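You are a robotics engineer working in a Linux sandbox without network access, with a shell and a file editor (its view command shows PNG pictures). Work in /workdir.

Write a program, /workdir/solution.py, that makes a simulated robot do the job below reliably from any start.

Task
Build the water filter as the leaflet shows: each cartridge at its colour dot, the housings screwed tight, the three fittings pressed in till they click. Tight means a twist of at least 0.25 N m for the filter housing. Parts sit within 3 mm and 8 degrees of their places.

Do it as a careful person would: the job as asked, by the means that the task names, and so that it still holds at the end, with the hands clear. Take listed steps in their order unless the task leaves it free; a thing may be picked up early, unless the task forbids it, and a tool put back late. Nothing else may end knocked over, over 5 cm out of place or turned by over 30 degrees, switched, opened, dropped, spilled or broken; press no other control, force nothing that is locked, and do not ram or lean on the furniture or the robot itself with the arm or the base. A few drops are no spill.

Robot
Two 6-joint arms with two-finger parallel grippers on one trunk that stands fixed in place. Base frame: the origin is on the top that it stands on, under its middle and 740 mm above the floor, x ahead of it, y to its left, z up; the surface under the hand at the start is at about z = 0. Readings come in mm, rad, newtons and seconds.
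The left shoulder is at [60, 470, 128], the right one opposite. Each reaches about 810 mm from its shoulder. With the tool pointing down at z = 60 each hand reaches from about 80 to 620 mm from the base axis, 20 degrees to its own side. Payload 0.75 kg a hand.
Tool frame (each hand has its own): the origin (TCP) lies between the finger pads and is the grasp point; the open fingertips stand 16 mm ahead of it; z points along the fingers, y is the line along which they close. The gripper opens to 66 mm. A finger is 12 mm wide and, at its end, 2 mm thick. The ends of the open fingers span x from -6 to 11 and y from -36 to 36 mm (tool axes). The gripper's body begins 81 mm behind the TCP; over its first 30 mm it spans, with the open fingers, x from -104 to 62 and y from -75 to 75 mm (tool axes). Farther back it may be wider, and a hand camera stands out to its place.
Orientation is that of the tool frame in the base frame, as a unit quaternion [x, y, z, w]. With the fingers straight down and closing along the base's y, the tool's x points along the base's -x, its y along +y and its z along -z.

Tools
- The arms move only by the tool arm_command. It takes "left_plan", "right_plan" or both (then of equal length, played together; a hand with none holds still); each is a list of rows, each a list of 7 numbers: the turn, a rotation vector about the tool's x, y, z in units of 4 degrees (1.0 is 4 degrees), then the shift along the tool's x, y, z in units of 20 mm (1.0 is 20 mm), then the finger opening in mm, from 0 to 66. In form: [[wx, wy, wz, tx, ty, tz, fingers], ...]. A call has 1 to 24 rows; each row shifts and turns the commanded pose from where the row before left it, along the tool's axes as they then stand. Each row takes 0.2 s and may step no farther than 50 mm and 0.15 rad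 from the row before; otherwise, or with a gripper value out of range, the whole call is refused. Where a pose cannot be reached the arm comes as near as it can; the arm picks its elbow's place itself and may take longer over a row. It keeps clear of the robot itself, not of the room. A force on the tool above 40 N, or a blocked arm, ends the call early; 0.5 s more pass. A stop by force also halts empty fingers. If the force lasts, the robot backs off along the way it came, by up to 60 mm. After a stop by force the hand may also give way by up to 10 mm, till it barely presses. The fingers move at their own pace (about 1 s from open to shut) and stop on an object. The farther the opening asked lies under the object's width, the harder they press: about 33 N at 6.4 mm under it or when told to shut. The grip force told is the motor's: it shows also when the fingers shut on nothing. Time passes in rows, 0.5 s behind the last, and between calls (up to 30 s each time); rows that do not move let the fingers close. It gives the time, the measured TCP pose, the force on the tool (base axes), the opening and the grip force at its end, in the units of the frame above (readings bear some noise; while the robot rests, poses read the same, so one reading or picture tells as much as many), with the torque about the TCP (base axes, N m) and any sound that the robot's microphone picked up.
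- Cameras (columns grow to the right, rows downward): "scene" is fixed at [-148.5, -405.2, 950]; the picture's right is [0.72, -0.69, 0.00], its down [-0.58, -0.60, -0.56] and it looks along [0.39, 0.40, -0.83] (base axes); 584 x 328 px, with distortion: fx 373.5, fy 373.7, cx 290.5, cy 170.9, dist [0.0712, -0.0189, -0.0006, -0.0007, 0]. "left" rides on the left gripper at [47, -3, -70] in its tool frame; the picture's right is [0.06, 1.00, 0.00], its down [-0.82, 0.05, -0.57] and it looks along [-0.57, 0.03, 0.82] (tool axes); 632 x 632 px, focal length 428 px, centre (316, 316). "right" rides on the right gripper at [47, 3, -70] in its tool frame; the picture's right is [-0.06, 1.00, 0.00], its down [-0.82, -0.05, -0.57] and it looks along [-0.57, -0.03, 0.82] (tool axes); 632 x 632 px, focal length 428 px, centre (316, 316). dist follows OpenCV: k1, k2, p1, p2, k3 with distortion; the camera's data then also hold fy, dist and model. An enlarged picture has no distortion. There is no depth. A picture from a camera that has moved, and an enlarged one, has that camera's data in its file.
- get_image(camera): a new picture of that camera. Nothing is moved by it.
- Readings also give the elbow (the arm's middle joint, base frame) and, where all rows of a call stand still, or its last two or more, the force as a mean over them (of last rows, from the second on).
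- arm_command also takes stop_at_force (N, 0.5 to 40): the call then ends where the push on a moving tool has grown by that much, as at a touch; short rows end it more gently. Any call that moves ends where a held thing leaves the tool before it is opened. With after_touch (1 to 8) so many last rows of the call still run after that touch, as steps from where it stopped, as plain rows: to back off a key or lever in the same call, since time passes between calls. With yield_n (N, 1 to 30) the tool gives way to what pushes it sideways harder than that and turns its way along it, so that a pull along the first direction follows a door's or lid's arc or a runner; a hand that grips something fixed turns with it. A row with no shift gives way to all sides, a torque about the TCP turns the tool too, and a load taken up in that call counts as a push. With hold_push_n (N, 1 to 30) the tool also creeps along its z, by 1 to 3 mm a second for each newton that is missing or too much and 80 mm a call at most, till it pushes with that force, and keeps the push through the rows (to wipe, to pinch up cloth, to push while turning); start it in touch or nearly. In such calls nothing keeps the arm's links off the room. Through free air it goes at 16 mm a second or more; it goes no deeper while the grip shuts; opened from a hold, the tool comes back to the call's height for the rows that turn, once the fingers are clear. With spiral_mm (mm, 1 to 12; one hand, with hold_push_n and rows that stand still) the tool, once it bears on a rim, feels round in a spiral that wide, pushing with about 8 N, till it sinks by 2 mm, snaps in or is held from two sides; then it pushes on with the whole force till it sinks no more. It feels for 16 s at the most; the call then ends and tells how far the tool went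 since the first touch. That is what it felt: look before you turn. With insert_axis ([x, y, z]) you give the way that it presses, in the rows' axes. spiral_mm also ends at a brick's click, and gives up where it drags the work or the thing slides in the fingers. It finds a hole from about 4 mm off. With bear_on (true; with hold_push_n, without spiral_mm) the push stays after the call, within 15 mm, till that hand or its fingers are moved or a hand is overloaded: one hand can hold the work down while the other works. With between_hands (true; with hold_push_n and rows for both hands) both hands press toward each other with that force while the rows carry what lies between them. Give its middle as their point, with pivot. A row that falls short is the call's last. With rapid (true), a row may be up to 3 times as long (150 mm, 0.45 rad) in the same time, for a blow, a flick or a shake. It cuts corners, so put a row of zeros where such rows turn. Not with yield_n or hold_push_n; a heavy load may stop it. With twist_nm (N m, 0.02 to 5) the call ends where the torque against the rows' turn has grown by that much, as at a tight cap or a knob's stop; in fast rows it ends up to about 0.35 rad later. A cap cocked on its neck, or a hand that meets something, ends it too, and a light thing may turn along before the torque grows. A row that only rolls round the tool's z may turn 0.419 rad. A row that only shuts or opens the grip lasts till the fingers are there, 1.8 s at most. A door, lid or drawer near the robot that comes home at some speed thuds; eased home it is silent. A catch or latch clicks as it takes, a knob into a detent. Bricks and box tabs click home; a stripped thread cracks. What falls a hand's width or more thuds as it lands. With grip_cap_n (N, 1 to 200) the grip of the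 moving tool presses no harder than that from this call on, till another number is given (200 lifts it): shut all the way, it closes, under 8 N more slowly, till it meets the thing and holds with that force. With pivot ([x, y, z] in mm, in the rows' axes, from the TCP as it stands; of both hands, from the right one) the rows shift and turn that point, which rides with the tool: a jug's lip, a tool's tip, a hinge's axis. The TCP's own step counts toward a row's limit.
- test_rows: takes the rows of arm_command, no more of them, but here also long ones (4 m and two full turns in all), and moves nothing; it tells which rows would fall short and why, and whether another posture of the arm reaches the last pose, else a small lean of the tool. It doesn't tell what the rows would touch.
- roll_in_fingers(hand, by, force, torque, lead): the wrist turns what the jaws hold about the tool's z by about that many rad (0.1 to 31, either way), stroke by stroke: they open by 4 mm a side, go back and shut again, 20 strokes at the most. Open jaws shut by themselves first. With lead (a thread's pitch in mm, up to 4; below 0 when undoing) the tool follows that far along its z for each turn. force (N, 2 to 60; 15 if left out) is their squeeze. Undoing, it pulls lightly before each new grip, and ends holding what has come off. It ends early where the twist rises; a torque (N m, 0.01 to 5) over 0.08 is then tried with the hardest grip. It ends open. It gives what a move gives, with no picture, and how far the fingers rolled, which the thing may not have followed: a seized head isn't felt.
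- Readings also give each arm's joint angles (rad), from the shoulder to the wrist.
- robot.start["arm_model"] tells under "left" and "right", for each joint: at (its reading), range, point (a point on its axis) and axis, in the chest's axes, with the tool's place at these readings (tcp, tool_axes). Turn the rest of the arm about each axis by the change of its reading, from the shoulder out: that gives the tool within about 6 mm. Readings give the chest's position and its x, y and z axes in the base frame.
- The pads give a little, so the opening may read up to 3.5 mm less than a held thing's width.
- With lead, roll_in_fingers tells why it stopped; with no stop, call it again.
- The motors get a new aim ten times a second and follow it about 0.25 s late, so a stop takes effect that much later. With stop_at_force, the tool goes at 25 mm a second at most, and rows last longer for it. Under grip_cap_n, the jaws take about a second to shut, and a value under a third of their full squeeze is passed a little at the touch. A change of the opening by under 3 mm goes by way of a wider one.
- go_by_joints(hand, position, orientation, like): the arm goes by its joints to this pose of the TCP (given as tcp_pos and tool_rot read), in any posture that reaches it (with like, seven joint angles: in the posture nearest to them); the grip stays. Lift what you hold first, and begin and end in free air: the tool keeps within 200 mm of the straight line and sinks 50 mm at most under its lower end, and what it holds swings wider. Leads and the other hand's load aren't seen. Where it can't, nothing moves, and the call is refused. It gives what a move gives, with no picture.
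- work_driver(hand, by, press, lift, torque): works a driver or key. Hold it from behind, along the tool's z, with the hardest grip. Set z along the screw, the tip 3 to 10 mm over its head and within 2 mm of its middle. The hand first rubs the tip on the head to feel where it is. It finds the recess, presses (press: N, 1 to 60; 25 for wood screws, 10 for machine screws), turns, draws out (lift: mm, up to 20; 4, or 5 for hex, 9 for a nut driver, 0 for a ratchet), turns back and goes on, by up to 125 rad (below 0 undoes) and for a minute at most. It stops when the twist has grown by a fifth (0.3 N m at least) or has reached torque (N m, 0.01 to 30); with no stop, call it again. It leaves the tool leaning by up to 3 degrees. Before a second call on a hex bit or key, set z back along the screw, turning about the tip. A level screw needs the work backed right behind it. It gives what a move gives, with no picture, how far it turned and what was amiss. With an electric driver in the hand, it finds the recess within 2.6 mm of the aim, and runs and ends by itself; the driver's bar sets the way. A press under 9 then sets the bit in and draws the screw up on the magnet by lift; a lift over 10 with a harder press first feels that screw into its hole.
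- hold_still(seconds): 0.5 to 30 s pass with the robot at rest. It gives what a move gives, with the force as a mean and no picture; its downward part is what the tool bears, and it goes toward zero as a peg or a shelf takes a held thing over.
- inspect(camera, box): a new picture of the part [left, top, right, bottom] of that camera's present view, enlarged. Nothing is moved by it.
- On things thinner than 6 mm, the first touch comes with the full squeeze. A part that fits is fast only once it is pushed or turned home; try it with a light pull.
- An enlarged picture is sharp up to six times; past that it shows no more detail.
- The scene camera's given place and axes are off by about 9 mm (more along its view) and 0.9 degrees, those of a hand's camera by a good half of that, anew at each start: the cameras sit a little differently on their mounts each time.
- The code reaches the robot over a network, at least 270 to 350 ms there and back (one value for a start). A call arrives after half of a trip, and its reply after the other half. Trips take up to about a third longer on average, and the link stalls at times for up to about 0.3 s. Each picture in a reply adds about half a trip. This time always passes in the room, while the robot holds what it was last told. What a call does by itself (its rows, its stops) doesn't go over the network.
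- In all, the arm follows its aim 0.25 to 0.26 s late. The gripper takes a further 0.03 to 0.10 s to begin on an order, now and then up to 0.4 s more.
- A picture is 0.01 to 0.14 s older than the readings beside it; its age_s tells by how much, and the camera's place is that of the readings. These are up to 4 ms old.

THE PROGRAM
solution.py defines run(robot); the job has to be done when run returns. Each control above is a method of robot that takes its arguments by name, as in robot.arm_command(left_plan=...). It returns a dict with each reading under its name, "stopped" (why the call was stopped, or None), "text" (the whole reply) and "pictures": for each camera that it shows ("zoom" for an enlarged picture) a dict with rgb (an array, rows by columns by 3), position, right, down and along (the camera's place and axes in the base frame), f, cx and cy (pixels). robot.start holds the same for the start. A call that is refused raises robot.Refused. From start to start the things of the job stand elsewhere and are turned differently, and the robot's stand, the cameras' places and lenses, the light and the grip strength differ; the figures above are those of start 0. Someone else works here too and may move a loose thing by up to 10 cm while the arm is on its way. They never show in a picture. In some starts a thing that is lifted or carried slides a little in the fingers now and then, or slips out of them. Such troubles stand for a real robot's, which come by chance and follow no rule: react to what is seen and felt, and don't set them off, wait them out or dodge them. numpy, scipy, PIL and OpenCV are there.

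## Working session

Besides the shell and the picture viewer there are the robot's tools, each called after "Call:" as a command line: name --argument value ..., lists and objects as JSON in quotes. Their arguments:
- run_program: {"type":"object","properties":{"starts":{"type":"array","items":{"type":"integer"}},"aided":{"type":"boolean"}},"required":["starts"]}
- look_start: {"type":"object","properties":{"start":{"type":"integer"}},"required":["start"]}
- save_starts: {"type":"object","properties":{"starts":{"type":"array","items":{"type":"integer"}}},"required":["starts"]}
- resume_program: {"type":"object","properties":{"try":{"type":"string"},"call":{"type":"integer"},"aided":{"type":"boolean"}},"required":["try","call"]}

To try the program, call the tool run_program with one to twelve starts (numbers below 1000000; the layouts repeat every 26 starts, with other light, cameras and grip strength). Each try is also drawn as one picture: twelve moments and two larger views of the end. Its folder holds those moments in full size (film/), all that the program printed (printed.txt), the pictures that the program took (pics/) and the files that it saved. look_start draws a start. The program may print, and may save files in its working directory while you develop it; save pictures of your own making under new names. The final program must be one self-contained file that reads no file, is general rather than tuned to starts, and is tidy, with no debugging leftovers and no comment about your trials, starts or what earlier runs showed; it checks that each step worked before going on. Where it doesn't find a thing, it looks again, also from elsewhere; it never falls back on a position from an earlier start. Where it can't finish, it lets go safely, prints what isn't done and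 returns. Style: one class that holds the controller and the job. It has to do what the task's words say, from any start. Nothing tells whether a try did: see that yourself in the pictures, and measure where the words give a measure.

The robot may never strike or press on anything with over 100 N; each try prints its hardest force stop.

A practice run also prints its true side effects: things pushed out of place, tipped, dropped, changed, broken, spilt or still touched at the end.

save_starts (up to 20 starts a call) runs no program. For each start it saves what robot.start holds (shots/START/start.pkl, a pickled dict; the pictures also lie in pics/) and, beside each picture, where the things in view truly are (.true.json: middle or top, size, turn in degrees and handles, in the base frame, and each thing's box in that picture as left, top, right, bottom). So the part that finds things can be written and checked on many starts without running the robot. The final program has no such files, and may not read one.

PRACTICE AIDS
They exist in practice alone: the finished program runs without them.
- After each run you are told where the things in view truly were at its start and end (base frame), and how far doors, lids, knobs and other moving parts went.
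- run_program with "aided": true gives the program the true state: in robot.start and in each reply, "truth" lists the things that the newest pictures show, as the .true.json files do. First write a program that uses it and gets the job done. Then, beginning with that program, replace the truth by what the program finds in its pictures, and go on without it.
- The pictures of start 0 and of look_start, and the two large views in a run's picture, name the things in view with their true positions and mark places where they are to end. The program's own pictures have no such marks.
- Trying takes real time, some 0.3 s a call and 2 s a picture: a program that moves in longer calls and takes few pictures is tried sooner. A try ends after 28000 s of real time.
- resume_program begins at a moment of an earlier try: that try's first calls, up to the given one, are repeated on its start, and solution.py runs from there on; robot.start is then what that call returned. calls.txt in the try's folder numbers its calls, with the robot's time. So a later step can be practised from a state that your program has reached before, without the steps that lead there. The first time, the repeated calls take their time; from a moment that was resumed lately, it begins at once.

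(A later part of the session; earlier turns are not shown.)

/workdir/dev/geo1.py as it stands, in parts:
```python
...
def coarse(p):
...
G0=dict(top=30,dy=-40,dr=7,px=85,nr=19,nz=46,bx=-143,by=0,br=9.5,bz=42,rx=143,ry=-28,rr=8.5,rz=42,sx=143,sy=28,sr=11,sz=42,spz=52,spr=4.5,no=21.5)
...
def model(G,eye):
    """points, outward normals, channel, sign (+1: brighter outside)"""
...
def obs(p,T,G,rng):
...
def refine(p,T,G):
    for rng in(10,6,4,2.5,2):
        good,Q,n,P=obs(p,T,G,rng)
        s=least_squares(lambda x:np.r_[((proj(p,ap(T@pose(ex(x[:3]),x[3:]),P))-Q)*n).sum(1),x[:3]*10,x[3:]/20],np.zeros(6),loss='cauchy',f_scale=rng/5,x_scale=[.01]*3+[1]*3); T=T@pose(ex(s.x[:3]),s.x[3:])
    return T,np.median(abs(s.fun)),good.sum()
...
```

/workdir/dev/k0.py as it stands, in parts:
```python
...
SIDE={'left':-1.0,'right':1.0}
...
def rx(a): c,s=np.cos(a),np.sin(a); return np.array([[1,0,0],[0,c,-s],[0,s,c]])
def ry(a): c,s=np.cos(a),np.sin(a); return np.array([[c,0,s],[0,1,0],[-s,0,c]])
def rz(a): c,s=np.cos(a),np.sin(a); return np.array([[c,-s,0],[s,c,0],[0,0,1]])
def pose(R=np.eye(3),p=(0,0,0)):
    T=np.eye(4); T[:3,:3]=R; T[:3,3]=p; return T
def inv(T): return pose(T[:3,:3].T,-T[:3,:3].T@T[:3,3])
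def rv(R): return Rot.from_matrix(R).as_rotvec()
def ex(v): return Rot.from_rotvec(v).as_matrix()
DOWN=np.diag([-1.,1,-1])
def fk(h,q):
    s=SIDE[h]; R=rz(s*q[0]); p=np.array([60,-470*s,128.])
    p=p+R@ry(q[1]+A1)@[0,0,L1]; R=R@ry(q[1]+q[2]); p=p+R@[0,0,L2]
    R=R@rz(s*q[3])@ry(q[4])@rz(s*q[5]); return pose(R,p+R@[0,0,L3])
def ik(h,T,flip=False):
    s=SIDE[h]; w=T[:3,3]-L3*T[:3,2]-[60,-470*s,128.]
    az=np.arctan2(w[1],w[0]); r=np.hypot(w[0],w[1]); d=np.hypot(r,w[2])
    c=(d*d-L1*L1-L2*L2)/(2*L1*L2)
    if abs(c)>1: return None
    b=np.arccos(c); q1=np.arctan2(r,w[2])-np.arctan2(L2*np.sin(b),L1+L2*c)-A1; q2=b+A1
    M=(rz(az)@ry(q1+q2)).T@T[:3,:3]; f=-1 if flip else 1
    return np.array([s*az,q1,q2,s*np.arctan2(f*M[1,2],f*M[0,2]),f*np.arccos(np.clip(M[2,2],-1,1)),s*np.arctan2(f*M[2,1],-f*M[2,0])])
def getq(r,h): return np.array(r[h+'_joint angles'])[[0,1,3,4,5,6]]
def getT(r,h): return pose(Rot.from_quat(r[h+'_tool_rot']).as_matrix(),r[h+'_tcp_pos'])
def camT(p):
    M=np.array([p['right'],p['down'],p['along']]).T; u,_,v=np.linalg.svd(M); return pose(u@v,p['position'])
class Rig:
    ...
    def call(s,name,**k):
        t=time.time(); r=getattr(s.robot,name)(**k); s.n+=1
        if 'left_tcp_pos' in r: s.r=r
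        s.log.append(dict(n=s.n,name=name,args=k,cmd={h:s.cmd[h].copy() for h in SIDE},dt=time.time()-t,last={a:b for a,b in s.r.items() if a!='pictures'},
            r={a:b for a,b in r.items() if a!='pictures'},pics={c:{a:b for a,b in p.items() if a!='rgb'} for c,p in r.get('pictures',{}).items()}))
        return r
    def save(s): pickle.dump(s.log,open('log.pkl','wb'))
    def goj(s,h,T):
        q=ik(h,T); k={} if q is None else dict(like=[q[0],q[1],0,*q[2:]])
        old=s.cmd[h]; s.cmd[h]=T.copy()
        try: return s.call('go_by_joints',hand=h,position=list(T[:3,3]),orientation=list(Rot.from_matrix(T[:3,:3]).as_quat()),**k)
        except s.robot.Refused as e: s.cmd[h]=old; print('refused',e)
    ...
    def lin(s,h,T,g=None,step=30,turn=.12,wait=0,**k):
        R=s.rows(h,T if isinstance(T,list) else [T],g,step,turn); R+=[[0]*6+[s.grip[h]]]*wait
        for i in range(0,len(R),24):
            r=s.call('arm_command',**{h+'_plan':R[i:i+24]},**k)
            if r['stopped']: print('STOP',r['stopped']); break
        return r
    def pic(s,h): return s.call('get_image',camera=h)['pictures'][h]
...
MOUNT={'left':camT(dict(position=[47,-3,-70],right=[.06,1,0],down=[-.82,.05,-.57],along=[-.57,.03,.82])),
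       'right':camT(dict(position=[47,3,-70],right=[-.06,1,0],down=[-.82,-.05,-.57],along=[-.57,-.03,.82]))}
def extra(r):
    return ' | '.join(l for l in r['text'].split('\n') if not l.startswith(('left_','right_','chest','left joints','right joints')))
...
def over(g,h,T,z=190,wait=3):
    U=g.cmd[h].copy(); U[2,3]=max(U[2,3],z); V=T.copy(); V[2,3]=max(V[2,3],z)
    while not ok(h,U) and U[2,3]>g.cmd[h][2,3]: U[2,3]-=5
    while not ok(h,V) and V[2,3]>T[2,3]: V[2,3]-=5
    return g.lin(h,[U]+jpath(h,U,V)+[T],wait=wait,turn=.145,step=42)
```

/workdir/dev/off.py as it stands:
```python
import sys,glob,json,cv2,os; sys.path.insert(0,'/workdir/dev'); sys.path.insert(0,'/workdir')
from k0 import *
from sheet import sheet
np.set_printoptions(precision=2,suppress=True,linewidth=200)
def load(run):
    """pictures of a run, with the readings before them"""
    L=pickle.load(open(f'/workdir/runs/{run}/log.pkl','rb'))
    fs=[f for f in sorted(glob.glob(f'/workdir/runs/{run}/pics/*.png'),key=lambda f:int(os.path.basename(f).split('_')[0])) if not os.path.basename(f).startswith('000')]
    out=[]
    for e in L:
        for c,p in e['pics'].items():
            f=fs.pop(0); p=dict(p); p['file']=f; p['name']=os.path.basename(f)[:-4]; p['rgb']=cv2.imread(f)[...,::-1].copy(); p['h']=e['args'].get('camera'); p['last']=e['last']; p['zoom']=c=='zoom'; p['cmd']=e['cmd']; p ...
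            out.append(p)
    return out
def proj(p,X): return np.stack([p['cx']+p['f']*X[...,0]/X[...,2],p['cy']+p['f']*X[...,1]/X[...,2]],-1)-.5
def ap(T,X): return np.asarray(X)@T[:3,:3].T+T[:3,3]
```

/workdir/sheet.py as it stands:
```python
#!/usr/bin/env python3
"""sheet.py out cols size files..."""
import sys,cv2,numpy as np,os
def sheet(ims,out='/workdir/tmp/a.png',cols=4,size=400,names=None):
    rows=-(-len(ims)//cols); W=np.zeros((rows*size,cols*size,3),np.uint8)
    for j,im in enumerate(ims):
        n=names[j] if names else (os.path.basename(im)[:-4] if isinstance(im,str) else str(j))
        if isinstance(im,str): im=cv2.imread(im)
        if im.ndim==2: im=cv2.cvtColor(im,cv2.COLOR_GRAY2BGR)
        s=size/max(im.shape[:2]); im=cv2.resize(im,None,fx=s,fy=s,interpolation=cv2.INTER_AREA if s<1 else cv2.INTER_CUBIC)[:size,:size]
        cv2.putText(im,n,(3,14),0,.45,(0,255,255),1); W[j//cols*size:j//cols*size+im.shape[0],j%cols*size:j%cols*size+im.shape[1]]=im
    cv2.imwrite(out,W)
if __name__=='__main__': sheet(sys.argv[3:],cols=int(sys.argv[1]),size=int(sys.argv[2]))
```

```bash
cd /workdir/dev; cat > geo2.py <<'E'
from geo1 import *
G=dict(G0); G.update(dy=-38,dr=7,nr=18.5,nz=46,bx=-145,br=10,bz=44,rx=145,rr=9,rz=44,no=22)
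out={}
for run in ['007_start14','007_start19','007_start40']:
    for p in load(run):
        if p['h']=='scene': continue
        T=coarse(p)
        if T is None: continue
        try: T,res,cnt=refine(p,T,G)
        except Exception as e: continue
        if res<.3 and cnt>130:
            good,Q,n,P=obs(p,T,G,2)
            out.setdefault((run,p['h']),[]).append(dict(T=T,good=good,Q=Q,n=n,P=P,last=p['last'],cam=camT(p),cmd=p['cmd'][p['h']],truth=p['truth'],name=p['name']))
pickle.dump(out,open('../tmp/cal.pkl','wb')); print({k:len(v) for k,v in out.items()})
from scipy.sparse import lil_matrix
D=[d for v in out.values() for d in v]; cam=dict(f=428.4,cx=316,cy=316)
keys=[k for k in G if k not in('top','px','sx','sy','sr','sz','spz','spr')]+['f','cx','cy','k1']; G.update(cam,k1=0)
def res(d,H,P,v):
    X=ap(d['T']@pose(ex(v[:3]/100),v[3:]),P[d['good']]); r2=(X[:,:2]**2).sum(1)/X[:,2]**2; X[:,:2]*=(1+H['k1']*r2)[:,None]
    return ((proj(H,X)-d['Q'])*d['n']).sum(1)
for keys in (keys[:-4],keys):
  for it in range(4):
    P=model(G,np.zeros(3))[0]; Hs=[dict(G,**{k:G[k]+1e-3}) for k in keys]; Pk=[model(H,np.zeros(3))[0] for H in Hs]; A=0;b=0;S=[]
    for d in D:
        r=res(d,G,P,np.zeros(6)); w=1/(1+(r/.4)**2); J=np.array([res(d,G,P,e*1e-3)-r for e in np.eye(6)]).T*1e3; K=np.array([res(d,H,p,np.zeros(6))-r for H,p in zip(Hs,Pk)]).T*1e3
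        M=np.linalg.inv((J.T*w)@J)@(J.T*w); K2=K-J@M@K; A=A+(K2.T*w)@K2; b=b+(K2.T*w)@r; S.append((M,r,K))
    x=-np.linalg.solve(A,b)
    for k,v in zip(keys,x): G[k]+=v
    for d,(M,r,K) in zip(D,S): v=-M@(r+K@x); d['T']=d['T']@pose(ex(v[:3]/100),v[3:])
  print({k:round(float(G[k]),3) for k in keys})
E
time python3 geo2.py
```

```text
{('007_start14', 'left'): 26, ('007_start14', 'right'): 31, ('007_start19', 'left'): 32, ('007_start19', 'right'): 28, ('007_start40', 'left'): 25, ('007_start40', 'right'): 30}
{'dy': -37.98, 'dr': 6.84, 'nr': 18.24, 'nz': 45.731, 'bx': -144.993, 'by': 0.015, 'br': 9.903, 'bz': 43.47, 'rx': 144.997, 'ry': -27.978, 'rr': 8.927, 'rz': 43.322, 'no': 22.012}
{'dy': -37.983, 'dr': 6.84, 'nr': 18.234, 'nz': 45.733, 'bx': -144.987, 'by': 0.013, 'br': 9.903, 'bz': 43.464, 'rx': 144.991, 'ry': -27.979, 'rr': 8.924, 'rz': 43.324, 'no': 22.016, 'f': 428.232, 'cx': 315.953, 'cy': 315.999, 'k1': 0.0}
real	0m31.274s
user	0m31.918s
sys	0m1.274s
```

```bash
cd /workdir/dev; cat > cal1.py <<'E'
from off import *
from scipy.optimize import least_squares
out=pickle.load(open('../tmp/cal.pkl','rb')); cam=dict(f=428.4,cx=316,cy=316)
def chain(h,q,geo=None):
    s=SIDE[h]; g=np.zeros((7,6)) if geo is None else geo.reshape(7,6); E=lambda i:pose(np.eye(3) if not g[i,:3].any() else ex(g[i,:3]),g[i,3:])
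    F=[pose(p=[60,-470*s,128.])@E(0)@pose(rz(s*q[0]))]
    F.append(F[-1]@E(1)@pose(ry(q[1]))); F.append(F[-1]@pose(p=[59.55,0,300])@E(2)@pose(ry(q[2])))
    F.append(F[-1]@pose(p=[0,0,200])@E(3)@pose(rz(s*q[3]))); F.append(F[-1]@pose(p=[0,0,100])@E(4)@pose(ry(q[4]))); F.append(F[-1]@pose(p=[0,0,70])@E(5)@pose(rz(s*q[5]))); F.append(F[-1]@pose(p=[0,0,L3-70])@E(6))
    return F
def grav(h,q):
    F=chain(h,q); m=[.8,.79,.32,.41,.115,.75]; c=[[0,0,0],[20,0,206],[0,0,106],[0,0,51],[0,0,47],[-10,0,40]]; s=SIDE[h]
    ax=[F[0][:3,2]*s,F[1][:3,1],F[2][:3,1],F[3][:3,2]*s,F[4][:3,1],F[5][:3,2]*s]
    return np.array([sum(np.cross(ap(F[k],c[k])-F[j][:3,3],[0,0,-9.81e-3*m[k]])@ax[j] for k in range(j,6)) for j in range(6)])
def prep(h,D):
    for d in D:
        q=ik(h,getT(d['last'],h)); qr=getq(d['last'],h); d['q']=qr if abs(q-qr).max()>.02 else q; d['tau']=grav(h,d['q']); d['e']=ik(h,d['cmd'])-d['q']
        f=lambda v:((proj(cam,ap(pose(ex(v[:3]),v[3:])@d['T'],d['P']))-d['Q'])*d['n']).sum(1)
        r=f(np.zeros(6)); J=np.array([f(e*1e-4)-r for e in np.eye(6)]).T*1e4; w=1/(1+(r/.4)**2); C=np.linalg.inv((J.T*w)@J)*1.0**2
        d['W']=np.linalg.cholesky(np.linalg.inv(C+np.diag([.0005]*3+[.2]*3)**2)).T
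def fit(h,D,use,show=False):
    b=[t for t in D[0]['truth'] if 'base' in t['name']][0]
    S=dict(base=[.5,.5,.005],mount=[.01]*3+[4]*3,off=[.05]*6,comp=[.01,.01,.01,.05,.05,.05],back=[.01]*6,dirb=[.01]*6,gain=[.01]*6,sin=[.01]*6,cos=[.01]*6,geo=([.003]*3+[1]*3)*7,sin2=[.01]*6,cos2=[.01]*6)
    S={k:np.array(v) for k,v in S.items() if k in use+['base','mount','off']}; sig=np.concatenate(list(S.values()))
    def un(x): return dict(zip(S,np.split(x*sig,np.cumsum([len(v) for v in S.values()])[:-1])))
    def errs(x):
        P=un(x); B=pose(rz(np.radians(b['yaw'])+P['base'][2]),[*(b['centre'][:2]+P['base'][:2]),0]); M=MOUNT[h]@pose(ex(P['mount'][:3]),P['mount'][3:]); R=[]
        for d in D:
            q=d['q']; G=lambda k:P.get(k,0)
            qq=q+P['off']+G('comp')*d['tau']+G('back')*np.tanh(d['tau']/.05)+G('dirb')*np.tanh((d['e']+[0,.016,.012,0,0,0])/.002)+G('gain')*q+G('sin')*np.sin(q)+G('cos')*np.cos(q)+G('sin2')*np.sin(2*q)+G('cos2')*np.cos(2*q)
            E=inv(chain(h,qq,P.get('geo'))[-1]@M)@B@inv(d['T']); R.append(np.r_[rv(E[:3,:3]),E[:3,3]])
        return np.array(R)
    f=lambda x:np.r_[np.concatenate([d['W']@e for d,e in zip(D,errs(x))]),x]
    s=least_squares(f,np.zeros(len(sig)),loss='soft_l1',f_scale=2,max_nfev=10); E=errs(s.x)
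    X=np.array([np.cross(e[:3],d['T'][:3,3])+e[3:] for d,e in zip(D,E)])
    print(h,use,'cost',round(s.cost),'rot',np.degrees(np.median(abs(E[:,:3]),0))*1.5,'at base',np.median(abs(X),0)*1.5)
    if show:
        for k,v in un(s.x).items(): print('   ',k,v*(1000 if k not in('geo','mount','base') else 1))
    return E,X
if __name__=='__main__':
  for (run,h),D in list(out.items())[:4]:
    prep(h,D); print(run)
    for use in([],['comp'],['comp','back'],['comp','back','dirb'],['comp','back','gain'],['comp','back','sin','cos'],['comp','back','geo']): fit(h,D,use,use==['comp','back'])
E
time python3 cal1.py
```

```text
007_start14
left [] cost 149 rot [0.41 0.32 0.2 ] at base [0.61 0.49 0.48]
left ['comp'] cost 159 rot [0.41 0.31 0.12] at base [0.7  0.61 0.49]
left ['comp', 'back'] cost 104 rot [0.35 0.29 0.11] at base [0.55 0.53 0.47]
    base [-0.06 -0.07  0.  ]
    mount [ -0.01   0.     0.     0.14  -4.35 -11.09]
    off [-14.73 -10.91   7.92  41.2   -9.94  13.63]
    comp [-0.    0.54  0.81 -6.65 -8.56 -1.39]
    back [-0.   -0.44  0.32  0.61  0.58 -0.78]
left ['comp', 'back', 'dirb'] cost 307 rot [0.72 0.44 0.28] at base [0.63 0.64 0.63]
left ['comp', 'back', 'gain'] cost 162 rot [0.57 0.49 0.26] at base [0.59 0.46 0.36]
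left ['comp', 'back', 'sin', 'cos'] cost 177 rot [0.63 0.54 0.21] at base [0.67 0.39 0.37]
left ['comp', 'back', 'geo'] cost 78 rot [0.19 0.2  0.14] at base [0.36 0.39 0.33]
007_start14
right [] cost 206 rot [0.51 0.48 0.24] at base [0.4  0.73 0.45]
right ['comp'] cost 131 rot [0.42 0.43 0.2 ] at base [0.52 0.3  0.31]
right ['comp', 'back'] cost 130 rot [0.43 0.43 0.2 ] at base [0.46 0.37 0.34]
    base [1.22 1.87 0.02]
    mount [-0.01  0.    0.    3.65 -1.39  1.32]
    off [  4.17 -14.55   3.4   37.23 -45.86  -6.5 ]
    comp [-0.    1.04  0.22  5.63 -5.72  3.07]
    back [ 0.   -0.59  0.14 -0.52 -0.26  1.68]
right ['comp', 'back', 'dirb'] cost 461 rot [0.72 0.51 0.23] at base [1.41 1.31 0.51]
right ['comp', 'back', 'gain'] cost 287 rot [0.55 0.56 0.18] at base [0.91 0.71 0.56]
right ['comp', 'back', 'sin', 'cos'] cost 160 rot [0.5  0.41 0.17] at base [0.46 0.57 0.49]
right ['comp', 'back', 'geo'] cost 98 rot [0.31 0.3  0.1 ] at base [0.52 0.25 0.25]
007_start19
left [] cost 199 rot [0.32 0.28 0.14] at base [0.37 0.48 0.5 ]
left ['comp'] cost 310 rot [0.54 0.51 0.17] at base [0.52 0.38 0.66]
left ['comp', 'back'] cost 307 rot [0.54 0.53 0.16] at base [0.43 0.34 0.66]
    base [ 0.02 -0.04 -0.  ]
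    mount [-0.    0.   -0.    1.53  1.47 -0.51]
    off [-14.06 -29.19  10.82  63.83 -20.64  30.67]
    comp [ 0.    1.68  0.93  8.02 -2.41 -0.54]
    back [ 0.   -1.17  0.43  0.33 -0.42 -0.42]
left ['comp', 'back', 'dirb'] cost 303 rot [0.57 0.53 0.2 ] at base [0.4  0.39 0.56]
left ['comp', 'back', 'gain'] cost 294 rot [0.54 0.56 0.17] at base [0.49 0.41 0.56]
left ['comp', 'back', 'sin', 'cos'] cost 264 rot [0.51 0.55 0.19] at base [0.4  0.46 0.5 ]
left ['comp', 'back', 'geo'] cost 275 rot [0.5  0.51 0.15] at base [0.43 0.35 0.53]
007_start19
right [] cost 188 rot [0.58 0.37 0.19] at base [0.34 0.63 0.86]
right ['comp'] cost 233 rot [0.61 0.5  0.15] at base [0.58 0.65 0.51]
right ['comp', 'back'] cost 209 rot [0.55 0.5  0.15] at base [0.52 0.61 0.51]
    base [0.09 0.11 0.  ]
    mount [-0.    0.    0.    2.92  3.08  1.63]
    off [-12.71 -13.78   7.54  63.05 -19.53 -19.22]
    comp [-0.    1.34 -0.25  0.85 -3.49  2.15]
    back [-0.   -0.55  0.3   0.28 -0.46  1.45]
right ['comp', 'back', 'dirb'] cost 367 rot [0.61 0.7  0.26] at base [1.12 1.26 1.06]
right ['comp', 'back', 'gain'] cost 192 rot [0.6  0.53 0.14] at base [0.26 0.58 0.49]
right ['comp', 'back', 'sin', 'cos'] cost 191 rot [0.56 0.56 0.16] at base [0.37 0.64 0.51]
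right ['comp', 'back', 'geo'] cost 198 rot [0.48 0.5  0.14] at base [0.4  0.84 0.53]
real	0m49.965s
user	0m52.555s
sys	0m0.098s
```

```bash
cd /workdir/dev; python3 - <<'E'
s=open('cal1.py').read()
s=s.replace("    s=least_squares(f,np.zeros(len(sig)),loss='soft_l1',f_scale=2,max_nfev=10); E=errs(s.x)\n","""    x=np.zeros(len(sig))
    for it in range(4):
        r=f(x); J=np.array([f(x+e*1e-4)-r for e in np.eye(len(x))]).T*1e4; dx=0*x; w=np.ones(len(r))
        for k in range(10):
            dx=-np.linalg.solve((J.T*w)@J,(J.T*w)@r); c=((r+J@dx)[:6*len(D)].reshape(-1,6)**2).sum(1); w[:6*len(D)]=np.repeat(1/(1+c/20),6)
        x+=dx
    class s: pass
    s.x=x; s.cost=(20*np.log(1+c/20)).sum()+x@x; E=errs(x)
""")
s=s.replace("        f=lambda v:((proj(cam","        d['P']=PG[d['good']]\n        f=lambda v:((proj(cam")
s=s.replace("        r=f(np.zeros(6)); J=np.array([f(e*1e-4)-r for e in np.eye(6)]).T*1e4; w=1/(1+(r/.4)**2); C=np.linalg.inv((J.T*w)@J)*1.0**2\n","""        for it in range(4):
            r=f(np.zeros(6)); J=np.array([f(e*1e-5)-r for e in np.eye(6)]).T*1e5; w=1/(1+(r/.4)**2); C=np.linalg.inv((J.T*w)@J); v=-C@(J.T*w)@r; d['T']=pose(ex(v[:3]),v[3:])@d['T']
        C*=.5**2
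""")
s=s.replace("def chain(","import geo1\nPG=geo1.model(dict(geo1.G0,**{'dy': -38, 'dr': 6.84, 'nr': 18.24, 'nz': 45.731, 'bx': -145, 'by': 0, 'br': 9.903, 'bz': 43.47, 'rx': 145, 'ry': -28, 'rr': 8.927, 'rz': 43.322, 'no': 22.012}),np.zeros(3))[0]\ndef chain(")
s=s.replace("list(out.items())[:4]","list(out.items())[:6]").replace("for use in([],['comp'],['comp','back'],['comp','back','dirb'],['comp','back','gain'],['comp','back','sin','cos'],['comp','back','geo']): fit(h,D,use,use==['comp','back'])","for use in([],['comp'],['comp','back'],['comp','dirb'],['comp','gain'],['comp','sin','cos'],['comp','geo']): fit(h,D,use,use==['comp','backx'])")
open('cal1.py','w').write(s)
E
time python3 cal1.py
```

```text
007_start14
left [] cost 221 rot [0.15 0.12 0.09] at base [0.43 0.27 0.21]
left ['comp'] cost 169 rot [0.16 0.09 0.05] at base [0.28 0.27 0.2 ]
left ['comp', 'back'] cost 161 rot [0.14 0.09 0.05] at base [0.28 0.3  0.17]
left ['comp', 'dirb'] cost 157 rot [0.14 0.09 0.05] at base [0.28 0.24 0.18]
left ['comp', 'gain'] cost 151 rot [0.16 0.09 0.05] at base [0.33 0.29 0.27]
left ['comp', 'sin', 'cos'] cost 147 rot [0.18 0.09 0.05] at base [0.31 0.28 0.27]
left ['comp', 'geo'] cost 109 rot [0.08 0.06 0.04] at base [0.26 0.14 0.15]
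007_start14
right [] cost 329 rot [0.09 0.06 0.08] at base [0.4  0.39 0.23]
right ['comp'] cost 247 rot [0.07 0.08 0.08] at base [0.32 0.21 0.21]
right ['comp', 'back'] cost 246 rot [0.06 0.08 0.08] at base [0.29 0.23 0.21]
right ['comp', 'dirb'] cost 224 rot [0.08 0.08 0.07] at base [0.33 0.24 0.24]
right ['comp', 'gain'] cost 232 rot [0.06 0.1  0.06] at base [0.36 0.29 0.22]
right ['comp', 'sin', 'cos'] cost 218 rot [0.06 0.1  0.07] at base [0.35 0.27 0.21]
right ['comp', 'geo'] cost 153 rot [0.08 0.05 0.05] at base [0.34 0.14 0.19]
007_start19
left [] cost 411 rot [0.17 0.15 0.09] at base [0.38 0.41 0.32]
left ['comp'] cost 373 rot [0.16 0.11 0.1 ] at base [0.36 0.29 0.27]
left ['comp', 'back'] cost 370 rot [0.16 0.12 0.1 ] at base [0.31 0.31 0.26]
left ['comp', 'dirb'] cost 365 rot [0.14 0.13 0.1 ] at base [0.29 0.31 0.28]
left ['comp', 'gain'] cost 350 rot [0.14 0.12 0.09] at base [0.35 0.34 0.27]
left ['comp', 'sin', 'cos'] cost 334 rot [0.15 0.14 0.07] at base [0.28 0.32 0.25]
left ['comp', 'geo'] cost 189 rot [0.11 0.1  0.05] at base [0.24 0.26 0.21]
007_start19
right [] cost 379 rot [0.23 0.14 0.11] at base [0.3  0.52 0.46]
right ['comp'] cost 331 rot [0.18 0.15 0.14] at base [0.31 0.5  0.22]
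right ['comp', 'back'] cost 328 rot [0.18 0.15 0.13] at base [0.39 0.52 0.18]
right ['comp', 'dirb'] cost 326 rot [0.19 0.16 0.14] at base [0.29 0.49 0.28]
right ['comp', 'gain'] cost 293 rot [0.21 0.13 0.11] at base [0.36 0.38 0.24]
right ['comp', 'sin', 'cos'] cost 289 rot [0.2  0.15 0.11] at base [0.32 0.37 0.24]
right ['comp', 'geo'] cost 144 rot [0.12 0.09 0.03] at base [0.16 0.2  0.3 ]
007_start40
left [] cost 225 rot [0.16 0.14 0.08] at base [0.43 0.39 0.33]
left ['comp'] cost 173 rot [0.15 0.1  0.05] at base [0.34 0.26 0.23]
left ['comp', 'back'] cost 170 rot [0.15 0.1  0.04] at base [0.29 0.29 0.26]
left ['comp', 'dirb'] cost 169 rot [0.14 0.09 0.06] at base [0.3  0.24 0.2 ]
left ['comp', 'gain'] cost 149 rot [0.14 0.09 0.05] at base [0.36 0.32 0.25]
left ['comp', 'sin', 'cos'] cost 143 rot [0.12 0.09 0.05] at base [0.36 0.26 0.26]
left ['comp', 'geo'] cost 114 rot [0.1  0.1  0.05] at base [0.21 0.22 0.15]
007_start40
right [] cost 311 rot [0.08 0.07 0.07] at base [0.35 0.33 0.26]
right ['comp'] cost 245 rot [0.07 0.07 0.08] at base [0.53 0.33 0.2 ]
right ['comp', 'back'] cost 240 rot [0.08 0.06 0.07] at base [0.39 0.32 0.19]
right ['comp', 'dirb'] cost 235 rot [0.09 0.07 0.07] at base [0.43 0.25 0.22]
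right ['comp', 'gain'] cost 217 rot [0.07 0.09 0.07] at base [0.32 0.25 0.19]
right ['comp', 'sin', 'cos'] cost 193 rot [0.08 0.09 0.06] at base [0.24 0.28 0.22]
right ['comp', 'geo'] cost 139 rot [0.06 0.05 0.03] at base [0.25 0.18 0.19]
real	0m33.583s
user	0m35.631s
sys	0m0.119s
```

```bash
cd /workdir/dev; cat > cal2.py <<'E'
from cal1 import *
import cal1
np.set_printoptions(precision=1)
src=open('cal1.py').read().split("if __name__")[0].replace("    return E,X","    return un(x)").replace("geo=([.003]*3+[1]*3)*7","geo=[.01]*3+[2]*3+([.004]*3+[1]*3)*5+[1e-6]*6")
exec(src)
R=[]
for (run,h),D in out.items():
    prep(h,D); R.append(fit(h,D,['comp','geo','back','dirb']))
for k in R[0]:
    print(k); A=np.array([r[k] for r in R])
    if k=='geo':
        A=A.reshape(6,7,6)*([1000]*3+[1]*3); print(A[:,0]); print(np.sqrt((A**2).mean(0))[1:6]); print(A.mean(0)[1:6])
    elif k=='mount': print(A*([1000]*3+[1]*3))
    elif k=='base': pass
    else: print(A*1000)
E
python3 cal2.py
```

```text
left ['comp', 'geo', 'back', 'dirb'] cost 91 rot [0.1 0.1 0. ] at base [0.2 0.1 0.1]
right ['comp', 'geo', 'back', 'dirb'] cost 123 rot [0.1 0.1 0.1] at base [0.3 0.1 0.2]
left ['comp', 'geo', 'back', 'dirb'] cost 168 rot [0.1 0.1 0.1] at base [0.2 0.2 0.2]
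right ['comp', 'geo', 'back', 'dirb'] cost 114 rot [0.1 0.1 0. ] at base [0.2 0.3 0.3]
left ['comp', 'geo', 'back', 'dirb'] cost 103 rot [0.1 0.1 0. ] at base [0.2 0.2 0.1]
right ['comp', 'geo', 'back', 'dirb'] cost 119 rot [0.1 0.  0. ] at base [0.2 0.2 0.1]
base
mount
[[-10.1   2.2   0.7  -0.2  -5.5  -9.3]
 [ -7.3   3.8   0.9   3.6  -1.6   2.1]
 [ -7.8   3.6   0.9   1.4   0.1   0.2]
 [ -5.6   3.1   0.1   3.2   1.6   4.1]
 [ -8.6   4.3   1.9  -0.6  -1.9  -6.5]
 [  3.3  -2.2  -4.6   8.    3.3  11.8]]
off
[[ -9.5   5.3   5.1  40.1 -10.7  18.6]
 [ -1.8  -0.7  -1.2  34.9 -46.2  -7.9]
 [-14.   -0.2   5.5  60.  -22.9  22.7]
 [-11.7  14.   -7.   60.7 -20.9 -18.5]
 [-14.8   3.8   4.1  41.6 -11.7  27.8]
 [  2.8   0.3  -6.2  33.7 -46.8  -2.5]]
comp
[[  0.   -0.4  -0.1  -2.2  -5.7 -19.5]
 [  0.    0.1  -0.8   0.3  -0.4   5.1]
 [  0.   -0.   -1.8   1.5   5.1  11.4]
 [  0.    0.    0.2   1.6   2.   -7.5]
 [  0.   -0.1   0.7  -1.1  -4.2   7.2]
 [  0.   -0.1  -0.1   2.6  -1.3  -7.6]]
back
[[ 0.   0.2  0.2  0.6  0.2 -0.1]
 [ 0.  -0.  -0.   0.2  0.   0.9]
 [ 0.  -0.   0.2 -0.3 -0.1 -0.8]
 [ 0.   0.6 -0.3 -0.  -0.   1.3]
 [ 0.   0.2  0.2  0.3  0.4 -0.3]
 [ 0.   0.  -0.2 -0.4  0.1  0.8]]
dirb
[[ 0.1  0.   0.3 -0.1  0.2 -0.3]
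 [ 0.2  0.2  0.1  0.2  0.2  0.3]
 [-0.   0.2  0.1  0.3  0.2 -0.2]
 [ 0.   0.2  0.2  0.2  0.  -0.1]
 [-0.1  0.2  0.2 -0.1 -0.   0.1]
 [ 0.1  0.1  0.1  0.2  0.3  0.2]]
geo
[[-3.5 -3.2  0.4  0.7  2.4  1.5]
 [ 0.6  2.9 -0.1 -6.  -1.4  1.2]
 [-4.7  2.5  0.6 -3.1  3.3  1.4]
 [ 6.3 -8.3 -0.5 -2.7 -4.3  2. ]
 [-4.4 -4.4  0.6 -1.9  0.7  2. ]
 [-0.7  2.6  0.1 -3.3 -3.8  0.8]]
[[1.4 0.  0.1 0.5 0.2 0.4]
 [0.9 0.  1.  0.1 0.2 0.4]
 [1.7 0.8 0.3 0.2 0.2 0.1]
 [1.1 0.2 0.3 0.4 0.1 0.1]
 [1.1 0.4 0.1 0.2 0.1 0.3]]
[[-0.2  0.   0.  -0.4  0.1  0.4]
 [-0.   0.  -0.5  0.   0.1  0.1]
 [-0.8  0.2 -0.  -0.1  0.1 -0. ]
 [ 0.5 -0.2 -0.  -0.  -0.  -0. ]
 [-0.7 -0.4 -0.1  0.2 -0.   0. ]]
```

```bash
cd /workdir/dev; cat > fr1.py <<'E'
from off import *
exec(open('cal1.py').read().split("def prep")[0].split("import geo1")[1].split("\n",2)[2])
def jac(h,q):
    F=chain(h,q); s=SIDE[h]; ax=[F[0][:3,2]*s,F[1][:3,1],F[2][:3,1],F[3][:3,2]*s,F[4][:3,1],F[5][:3,2]*s]
    return np.array([np.r_[np.cross(a,F[-1][:3,3]-F[j][:3,3])/1000,a] for j,a in enumerate(ax)]).T
for run in ['004_start0','004_start26','006_start0','007_start14','007_start19','007_start40']:
  L=pickle.load(open(f'/workdir/runs/{run}/log.pkl','rb'))
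  for h in SIDE:
    R=[]
    for i,e in enumerate(L[:-24]):
        if e['name']!='arm_command' or h+'_plan' not in e['args'] or e['r']['clock']<25: continue
        rows=[r for r in e['args'][h+'_plan'] if np.abs(r[:6]).max()>1e-4]
        if not rows or ('004' not in run and np.abs(e['args'][h+'_plan'][-1][:6]).max()>0): continue
        C=e['cmd'][h]; r=np.array(rows[-1]); P=C@inv(pose(ex(r[:3]*np.radians(4)),r[3:6]*20)); dq=ik(h,C)-ik(h,P)
        q=ik(h,getT(e['r'],h))
        if q is None: continue
        tau=jac(h,q).T@np.r_[e['r'][h+'_contact_force'],e['r'][h+'_ft_torque']]
        R.append([ik(h,C)-q,dq,grav(h,q),tau])
    if len(R)<8: continue
    R=np.array(R); print(run,h,len(R))
    s=''
    for j in range(6):
        e,dq,g,t=R[:,:,j].T; m=abs(dq)>(.003 if '004' not in run else -1)
        if '004' in run:
            A=np.c_[e*0+1,e]; x=np.linalg.lstsq(A,t,rcond=None)[0]; s+=f' j{j}: kp {-x[1]:.0f} c {-1000*x[0]/x[1]:.1f} range {np.percentile(e,3)*1000:.1f} {np.percentile(e,97)*1000:.1f} |'
        else:
            A=np.c_[g,np.sign(dq),np.sign(dq)*abs(g)][m] if j in(1,2,3,4) else np.c_[e*0+1,np.sign(dq)][m]; x=np.linalg.lstsq(A,e[m]*1000,rcond=None)[0]; s+=f' j{j}: {np.round(x,1)} sd {np.std(A@x-e[m]*1000):.1f} |'
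    print(s)
print(R[:,2].mean(0),R[:,2].std(0))
for p in load('007_start14')[:72:6]:
    h=p['h']; print((camT(p)@inv(MOUNT[h]))[:3,3]-p['last'][h+'_tcp_pos'],end=' ')
E
python3 fr1.py
```

```text
004_start0 left 104
 j0: kp 13 c 0.4 range -7.0 8.9 | j1: kp -14 c -26.8 range -29.5 -3.6 | j2: kp 95 c -13.0 range -24.5 -0.1 | j3: kp -3 c -3.5 range -4.5 2.0 | j4: kp -75 c 4.9 range -5.0 8.4 | j5: kp 6 c 3.4 range -4.6 10.1 |
004_start26 left 106
 j0: kp 20 c 1.3 range -7.4 7.7 | j1: kp -8 c -33.8 range -31.8 -4.8 | j2: kp 99 c -9.9 range -21.0 2.4 | j3: kp 8 c 2.2 range -3.1 2.7 | j4: kp -94 c 0.9 range -6.9 5.5 | j5: kp 6 c 1.3 range -6.2 7.0 |
006_start0 left 13
 j0: [6.3 7.4] sd 6.8 | j1: [-0.7 12.  -1. ] sd 6.4 | j2: [-2.2 29.5 -5.4] sd 3.9 | j3: [17.6  0.5  5.8] sd 10.7 | j4: [  0.2   6.4 -17.1] sd 3.6 | j5: [6.8 1.9] sd 7.9 |
007_start14 left 33
 j0: [-1.4  3.1] sd 2.8 | j1: [-2.2 12.1 -0.8] sd 6.7 | j2: [ -3.1 -34.4  10.8] sd 6.1 | j3: [-11.4   2.2  -3.7] sd 2.8 | j4: [-15.3   1.1  -4. ] sd 3.3 | j5: [0.4 3. ] sd 4.1 |
007_start14 right 36
 j0: [-0.   2.2] sd 2.9 | j1: [-2.3 13.8 -1. ] sd 10.6 | j2: [ -2.6 -32.8  10.2] sd 12.9 | j3: [-9.7  1.7  0. ] sd 2.6 | j4: [-13.7   1.9  -2.1] sd 6.6 | j5: [1.  3.8] sd 4.6 |
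007_start19 left 33
 j0: [-0.5  4.2] sd 1.9 | j1: [-2.5 16.  -1.7] sd 9.5 | j2: [ -1.2 -26.9   7.7] sd 7.2 | j3: [-8.6  2.1  1.3] sd 2.6 | j4: [-5.5 -0.2  8.1] sd 4.8 | j5: [-1.6  3.4] sd 4.5 |
007_start19 right 37
 j0: [-2.1  4.3] sd 3.5 | j1: [-2.3  7.5  0. ] sd 7.1 | j2: [ -2.9 -22.5   8. ] sd 8.6 | j3: [-13.6   2.6   0.4] sd 2.3 | j4: [ 6.4 -0.6 20.9] sd 5.1 | j5: [-0.6  4.8] sd 3.4 |
007_start40 left 33
 j0: [0.7 3.2] sd 2.2 | j1: [-2.4  9.6 -0.2] sd 7.6 | j2: [-2.9 24.4 -4. ] sd 6.7 | j3: [-12.7   1.4   2.4] sd 2.8 | j4: [-2.8  1.2  9. ] sd 3.9 | j5: [0.7 5.8] sd 4.5 |
007_start40 right 36
 j0: [-1.6  2.1] sd 2.7 | j1: [-2.5 16.9 -1.6] sd 7.8 | j2: [ -2.  -75.1  20.3] sd 9.5 | j3: [-17.2   1.7  -5.5] sd 3.4 | j4: [-7.  -1.2 10. ] sd 5.6 | j5: [-1.2  3.5] sd 4.3 |
[ 0.    6.57  3.98 -0.1   0.17  0.  ] [0.   1.38 0.19 0.26 0.16 0.01]
[-0.86  1.12  0.82] [-0.31  1.25  0.86] [-0.24  0.66  0.98] [0.07 1.35 0.8 ] [-0.49  1.78  0.95] [-0.21  1.48  0.96] [0.44 0.01 0.47] [0.93 0.02 0.5 ] [0.97 0.19 0.4 ] [ 1.31 -0.43  0.34] [ 0.8  -0.56  0.56] [ 0.56 -0.27  0.54] 
```

```bash
cd /workdir/dev; cat > fr2.py <<'E'
exec(open('fr1.py').read().split("for run in")[0])
np.set_printoptions(precision=1)
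for run in ['007_start14','007_start19']:
  Ps=load(run)
  for h in SIDE:
    M=np.array([np.r_[X[:3,3],1000*rv(MOUNT[h][:3,:3].T@X[:3,:3])] for X in [inv(getT(p['last'],h))@camT(p) for p in Ps if p['h']==h]]); print(h,M.mean(0),np.round(M.std(0),2))
print([k for k in Ps[0]['e']['r']])
L=pickle.load(open(f'/workdir/runs/007_start14/log.pkl','rb')); h='right'
for i,e in enumerate(L[:-24]):
    if e['name']!='arm_command' or h+'_plan' not in e['args']: continue
    rows=[r for r in e['args'][h+'_plan'] if np.abs(r[:6]).max()>1e-4]
    if not rows or np.abs(e['args'][h+'_plan'][-1][:6]).max()>0: continue
    C=e['cmd'][h]; r=np.array(rows[-1]); P=C@inv(pose(ex(r[:3]*np.radians(4)),r[3:6]*20)); dq=ik(h,C)-ik(h,P); q=ik(h,getT(e['r'],h))
    print(e['n'],(ik(h,C)-q)*1000,np.round(dq*1000),grav(h,q)[1:5],(q-getq(e['r'],h))*1000,e['r'][h+'_contact_force'],extra(e['r'])[12:])
    if i>120: break
E
python3 fr2.py
```

```text
left [ 47.3  -2.7 -70.8  -5.2   1.9   0.1] [0.8 0.8 0.3 1.1 1.1 0.9]
right [ 47.2   2.8 -70.1  -5.3  -1.6  -1. ] [0.5 0.5 0.2 1.1 1.  0.9]
left [ 47.5  -2.7 -70.3  -5.5   2.4   0.3] [0.8 0.9 0.9 2.5 1.1 1. ]
right [ 47.4   2.8 -69.9  -5.4  -2.5   0. ] [0.5 0.6 0.2 1.2 1.  0.8]
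['stopped', 'text', 'taken', 'truth']
78 [  2.2  -8.7 -12.9   6.  -11.2 -12.2] [ 39.  10.  -4.  -0. -26. -95.] [ 5.4  4.3 -0.   0.4] [ 0.6  0.9 -1.7 -1.6  3.1  1.6] [-1.0, -3.9, -1.9] 
80 [-2.5 -6.9 -4.8  1.4  1.   6.1] [ -0.   4.  30.   1. -34.  -1.] [ 6.4  4.2 -0.1  0.3] [-0.7  0.6  0.9  1.3 -2.4  0.1] [0.0, 0.8, 1.6] 
82 [ -0.9 -35.1  -6.3  -0.7  -0.1   0.8] [   0.  -93.  309.   11. -210.   50.] [ 9.   3.8  0.1 -0. ] [ 0.7  0.6 -0.7  0.5 -0.9  2.6] [1.9, 7.3, 1.4] 
84 [ -1.1 -32.3   1.6   5.5   1.9  -4.2] [-88. -45.  80. 106. -21.  -3.] [ 7.7  3.8 -0.5 -0.1] [-0.8 -0.5  1.2  0.7 -2.5  1.2] [4.3, 2.9, 1.5] 
86 [ -4.9 -44.7  44.6  -0.4 -23.7  -3.1] [ 71.  29. -55. -72.  17. -45.] [ 8.9  3.6  0.1 -0. ] [ 1.3  1.5 -1.8  1.   1.2  2.1] [0.9, 3.4, 2.0] 
88 [ -2.6 -25.5   3.3   2.2  -5.4   5.7] [-36. -63.  82.  22. -37.  89.] [ 5.4  4.1 -0.1  0.2] [-0.3  1.3 -0.5 -1.3  1.1 -0.7] [1.5, 2.8, 0.8] 
90 [ 5.5 -4.8 -6.4  2.3  3.  -0.5] [  0.   2.  10.   1. -11.  -3.] [ 5.5  4.1 -0.3  0.2] [ 0.2 -0.8  2.3  0.2 -3.  -0.7] [0.1, 0.7, 0.7] 
92 [ -3.  -22.1   0.5   2.7  -5.4   1.4] [ -7. -20.  26.  12. -16. 119.] [ 4.7  4.1 -0.3  0.3] [ 0.7  1.1 -1.7 -0.9  1.4  1. ] [1.6, 2.0, 0.5] 
94 [  7.2  -3.3 -20.6  -8.   -1.7  -2.8] [ 18.   1.  -5. -39. -10. -92.] [4.9 4.3 0.2 0.4] [-1.   0.2 -0.9  3.2  0.4 -1.4] [-0.7, -3.7, -0.9] 
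97 [  2.8  -6.9 -21.8   0.8   0.5   3.8] [ 25.  35. -98.   2. 118. 121.] [6.1 3.7 0.3 0.2] [-1.5 -0.9  0.4  0.3 -1.5  0.7] [-0.5, -4.8, -3.2] 
99 [-1.7 -0.9 -5.9  4.6  4.7  0.2] [   0.   56.   64.   89.  -71. -132.] [ 5.1  3.7 -0.5 -0. ] [ 0.2 -0.3  0.5  1.2 -3.  -0.9] [0.8, 0.9, 1.7] 
101 [  4.4 -19.5 -20.6  -1.7   1.8   5.2] [  63.   -8.  -57. -155.   78.  117.] [ 4.9  4.1 -0.2  0.2] [-0.8  0.6 -0.5  1.3  0.3  1.5] [0.1, 0.0, -2.2] 
103 [ 5.4 -5.6 -5.4 -8.7 -1.2  2.9] [  0.   3.  22.  -2. -25.   5.] [5.9 4.1 0.1 0.3] [-0.9 -1.5  1.3  2.  -0.2 -1. ] [-0.4, 0.8, 0.9] 
105 [-1.7 -4.2 -7.3  2.2 -3.7 -1.2] [   0.  -14.  147.   -9. -125.  -46.] [ 8.2  3.8 -0.3 -0. ] [-1.1  0.8  1.4  1.1 -0.8 -0.5] [0.0, 1.2, 2.0] 
107 [ -4.1 -29.1   8.2   2.9  -4.5  -5.8] [ -38. -111.  100.   -6.  -35.  -83.] [ 5.5  4.  -0.3  0.1] [ 0.6  0.1 -0.8 -1.1 -0.5  0.6] [2.0, 3.0, 0.9] 
109 [  4.6   0.6 -40.3   1.4  16.5   8.4] [  23.  140. -166.   -3.   61.   54.] [ 8.8  3.7 -0.2  0. ] [-0.8 -0.6  0.6  0.4 -1.8  2.5] [-4.0, -5.6, -2.1] 
111 [  2.3 -28.6 -10.4  -5.1   4.9   4.4] [ 40. -33.  46. -56. -37. 140.] [8.2 3.9 0.1 0.1] [ 0.8 -0.8  1.6 -1.1 -1.6  1.1] [2.4, 6.9, 1.1] 
113 [ -1.7 -28.3   7.    5.2  -6.7  -5.2] [  -3.  -63.   44.   14.   20. -119.] [ 5.6  3.7 -0.   0.1] [-0.8  1.6 -1.1  0.5  1.7  0.9] [1.5, 3.6, 1.5] 
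115 [-0.4 -4.5 -2.4  5.3 -6.8  9.5] [-28.   4.  55.  58. -63.  73.] [ 5.9  4.  -0.3  0.1] [ 0.2 -0.7 -0.1  0.1 -0.7  0.6] [0.3, 1.1, 1.9] 
117 [  3.9 -11.2  -2.    2.3  -5.    3.7] [  0. -10.  51.  -2. -40. -11.] [ 8.4  3.9 -0.2  0. ] [-0.6  1.  -0.5 -0.5  0.9  1.5] [-0.9, -1.6, 0.5] 
119 [  4.8 -33.4   9.1  -2.8 -15.6  -4. ] [ 16. -82.  62. -67. -37. -76.] [7.  4.  0.  0.2] [ 0.1  1.3 -0.5 -1.3  1.1  1.6] [2.2, 5.3, 2.6] 
121 [ -5.3  -8.3   5.1  14.4  -4.8 -12.5] [ -0.   4.  33.   3. -30. -22.] [ 7.3  3.9 -0.4  0. ] [ 0.2  0.3 -0.1 -0.6 -0.2  0.4] [0.3, 0.5, 1.2] 
123 [  4.  -22.   -4.2  -7.7  -2.1   6.3] [ 0.  0.  3. -0. -3.  1.] [5.9 4.2 0.2 0.3] [ 1.3 -0.7  1.6 -3.5 -2.1  2.3] [1.5, 3.9, 0.3] 
```

```bash
cd /workdir; cat > dev/e4.py <<'E'
def run(robot):
    g=Rig(robot); h='right'
    try:
        g.goj('left',pose(DOWN,[330,470,250]))
        for T in (pose(DOWN,[300,-470,200]),pose(rz(1)@DOWN,[290,10,160]),pose(rz(1)@rx(.7)@ry(-.4)@DOWN,[300,0,160])):
            g.goj(h,T); q0=ik(h,T); g.call('hold_still',seconds=2); g.pic(h); g.call('hold_still',seconds=.5)
            for d in list(range(5,46,5))+['w']+list(range(40,-46,-5))+['w']+list(range(-40,1,5))+['w']:
                if d=='w':
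                    for t in(1,3,10): g.call('hold_still',seconds=t)
                    g.pic(h); g.call('hold_still',seconds=.5)
                else: g.lin(h,fk(h,q0+d/1000*np.array([1,-1,1,1,1,1])),wait=1)
        g.grip[h]=0; T=pose(rz(1)@DOWN,[130,-110,20]); over(g,h,T)
        for i in range(22):
            T[2,3]-=3; r=g.lin(h,T,wait=2)
            if r['right_contact_force'][2]>30 or r['stopped']: break
        T[2,3]=40; g.lin(h,T,wait=2); T[2,3]=-20
        r=g.lin(h,T,step=3,stop_at_force=6); print(extra(r))
        for t in(1,3,10): g.call('hold_still',seconds=t)
        g.cmd[h]=getT(r,h); T=g.cmd[h].copy()
        for i in range(8): T[2,3]+=5; g.lin(h,T,wait=2)
        for i in range(4): T[2,3]-=5; g.lin(h,T,wait=2)
    finally: g.save()
E
cat dev/k0.py dev/e4.py > solution.py; cat > dev/fr3.py <<'E'
exec(open('fr1.py').read().split("for run in")[0])
np.set_printoptions(precision=1)
L=pickle.load(open(f'/workdir/runs/{sys.argv[1]}/log.pkl','rb')); h='right'
for i,e in enumerate(L):
    if not eval(sys.argv[2]): continue
    if e['name']=='get_image':
        X=inv(getT(e['last'],h))@camT(e['pics'][h]); print('   cam',np.round(X[:3,3],2),1000*rv(MOUNT[h][:3,:3].T@X[:3,:3])); continue
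    r=e['r']; c=ik(h,e['cmd'][h]); q=getq(r,h); tau=jac(h,q).T@np.r_[r[h+'_contact_force'],r[h+'_ft_torque']]
    print(i,e['name'][0],np.round((c-q)*1000).astype(int),r[h+'_tcp_pos'],np.round(np.array(r[h+'_contact_force'])).astype(int),np.round(tau*100).astype(int))
E
```

```text
(no output)
```

Call:
run_program --starts '[14]' --aided true

```text
start 14: the program ran to its end; ended at 362 s after 189 calls; force stops 0; side effects: none; picture: runs/008_start14/film.png
truly, at the start (base frame, mm): water filter base middle [273.0, 28.0, 26.0], turned 6.0 degrees; housing seal middle [236.0, 274.0, 31.0], turned -89.0 degrees; orange filter cartridge middle [297.0, 473.0, 50.0], turned -166.0 degrees; housing seal middle [321.0, 275.0, 31.0], turned -89.0 degrees; black filter cartridge middle [374.0, 473.0, 50.0], turned -111.0 degrees; housing seal middle [406.0, 276.0, 31.0], turned -89.0 degrees; green filter cartridge middle [235.0, 387.0, 55.0], turned -89.0 degrees; filter housing middle [266.0, -312.0, 80.0], turned -117.0 degrees; filter housing middle [311.0, -218.0, 80.0], turned 178.0 degrees; filter housing middle [416.0, -289.0, 80.0], turned 165.0 degrees; inlet elbow middle [481.0, -462.0, 8.0], turned -30.0 degrees; filter spout middle [263.0, -552.0, 9.0], turned -90.0 degrees; drain stopper middle [179.0, -230.0, 16.0], turned -91.0 degrees; cartridge board middle [321.0, 328.0, 14.0], turned -89.0 degrees; housing board middle [364.0, -290.0, 10.0], turned -92.0 degrees; water filter leaflet middle [618.0, 10.0, 133.0], turned -90.0 degrees
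truly, at the end (base frame, mm): water filter base middle [273.0, 28.0, 26.0], turned 6.0 degrees; housing seal middle [236.0, 274.0, 31.0], turned -89.0 degrees; orange filter cartridge middle [297.0, 473.0, 50.0], turned -166.0 degrees; housing seal middle [321.0, 275.0, 31.0], turned -89.0 degrees; black filter cartridge middle [374.0, 473.0, 50.0], turned -111.0 degrees; housing seal middle [406.0, 276.0, 31.0], turned -89.0 degrees; green filter cartridge middle [235.0, 387.0, 55.0], turned -89.0 degrees; filter housing middle [266.0, -312.0, 80.0], turned -117.0 degrees; filter housing middle [311.0, -218.0, 80.0], turned 178.0 degrees; filter housing middle [416.0, -289.0, 80.0], turned 165.0 degrees; inlet elbow middle [481.0, -462.0, 8.0], turned -30.0 degrees; filter spout middle [263.0, -552.0, 9.0], turned -90.0 degrees; drain stopper middle [179.0, -230.0, 16.0], turned -91.0 degrees; cartridge board middle [321.0, 328.0, 14.0], turned -89.0 degrees; housing board middle [364.0, -290.0, 10.0], turned -92.0 degrees
STOP stopped in row 10 (right hand): the force on the tool changed by as much as was asked; the commanded pose now lies on the row's line, as far along as the tool got
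clock: 328.9 | stopped in row 10 (right hand): the force on the tool changed by as much as was asked; the commanded pose now lies on the row's line, as far along as the tool got
```

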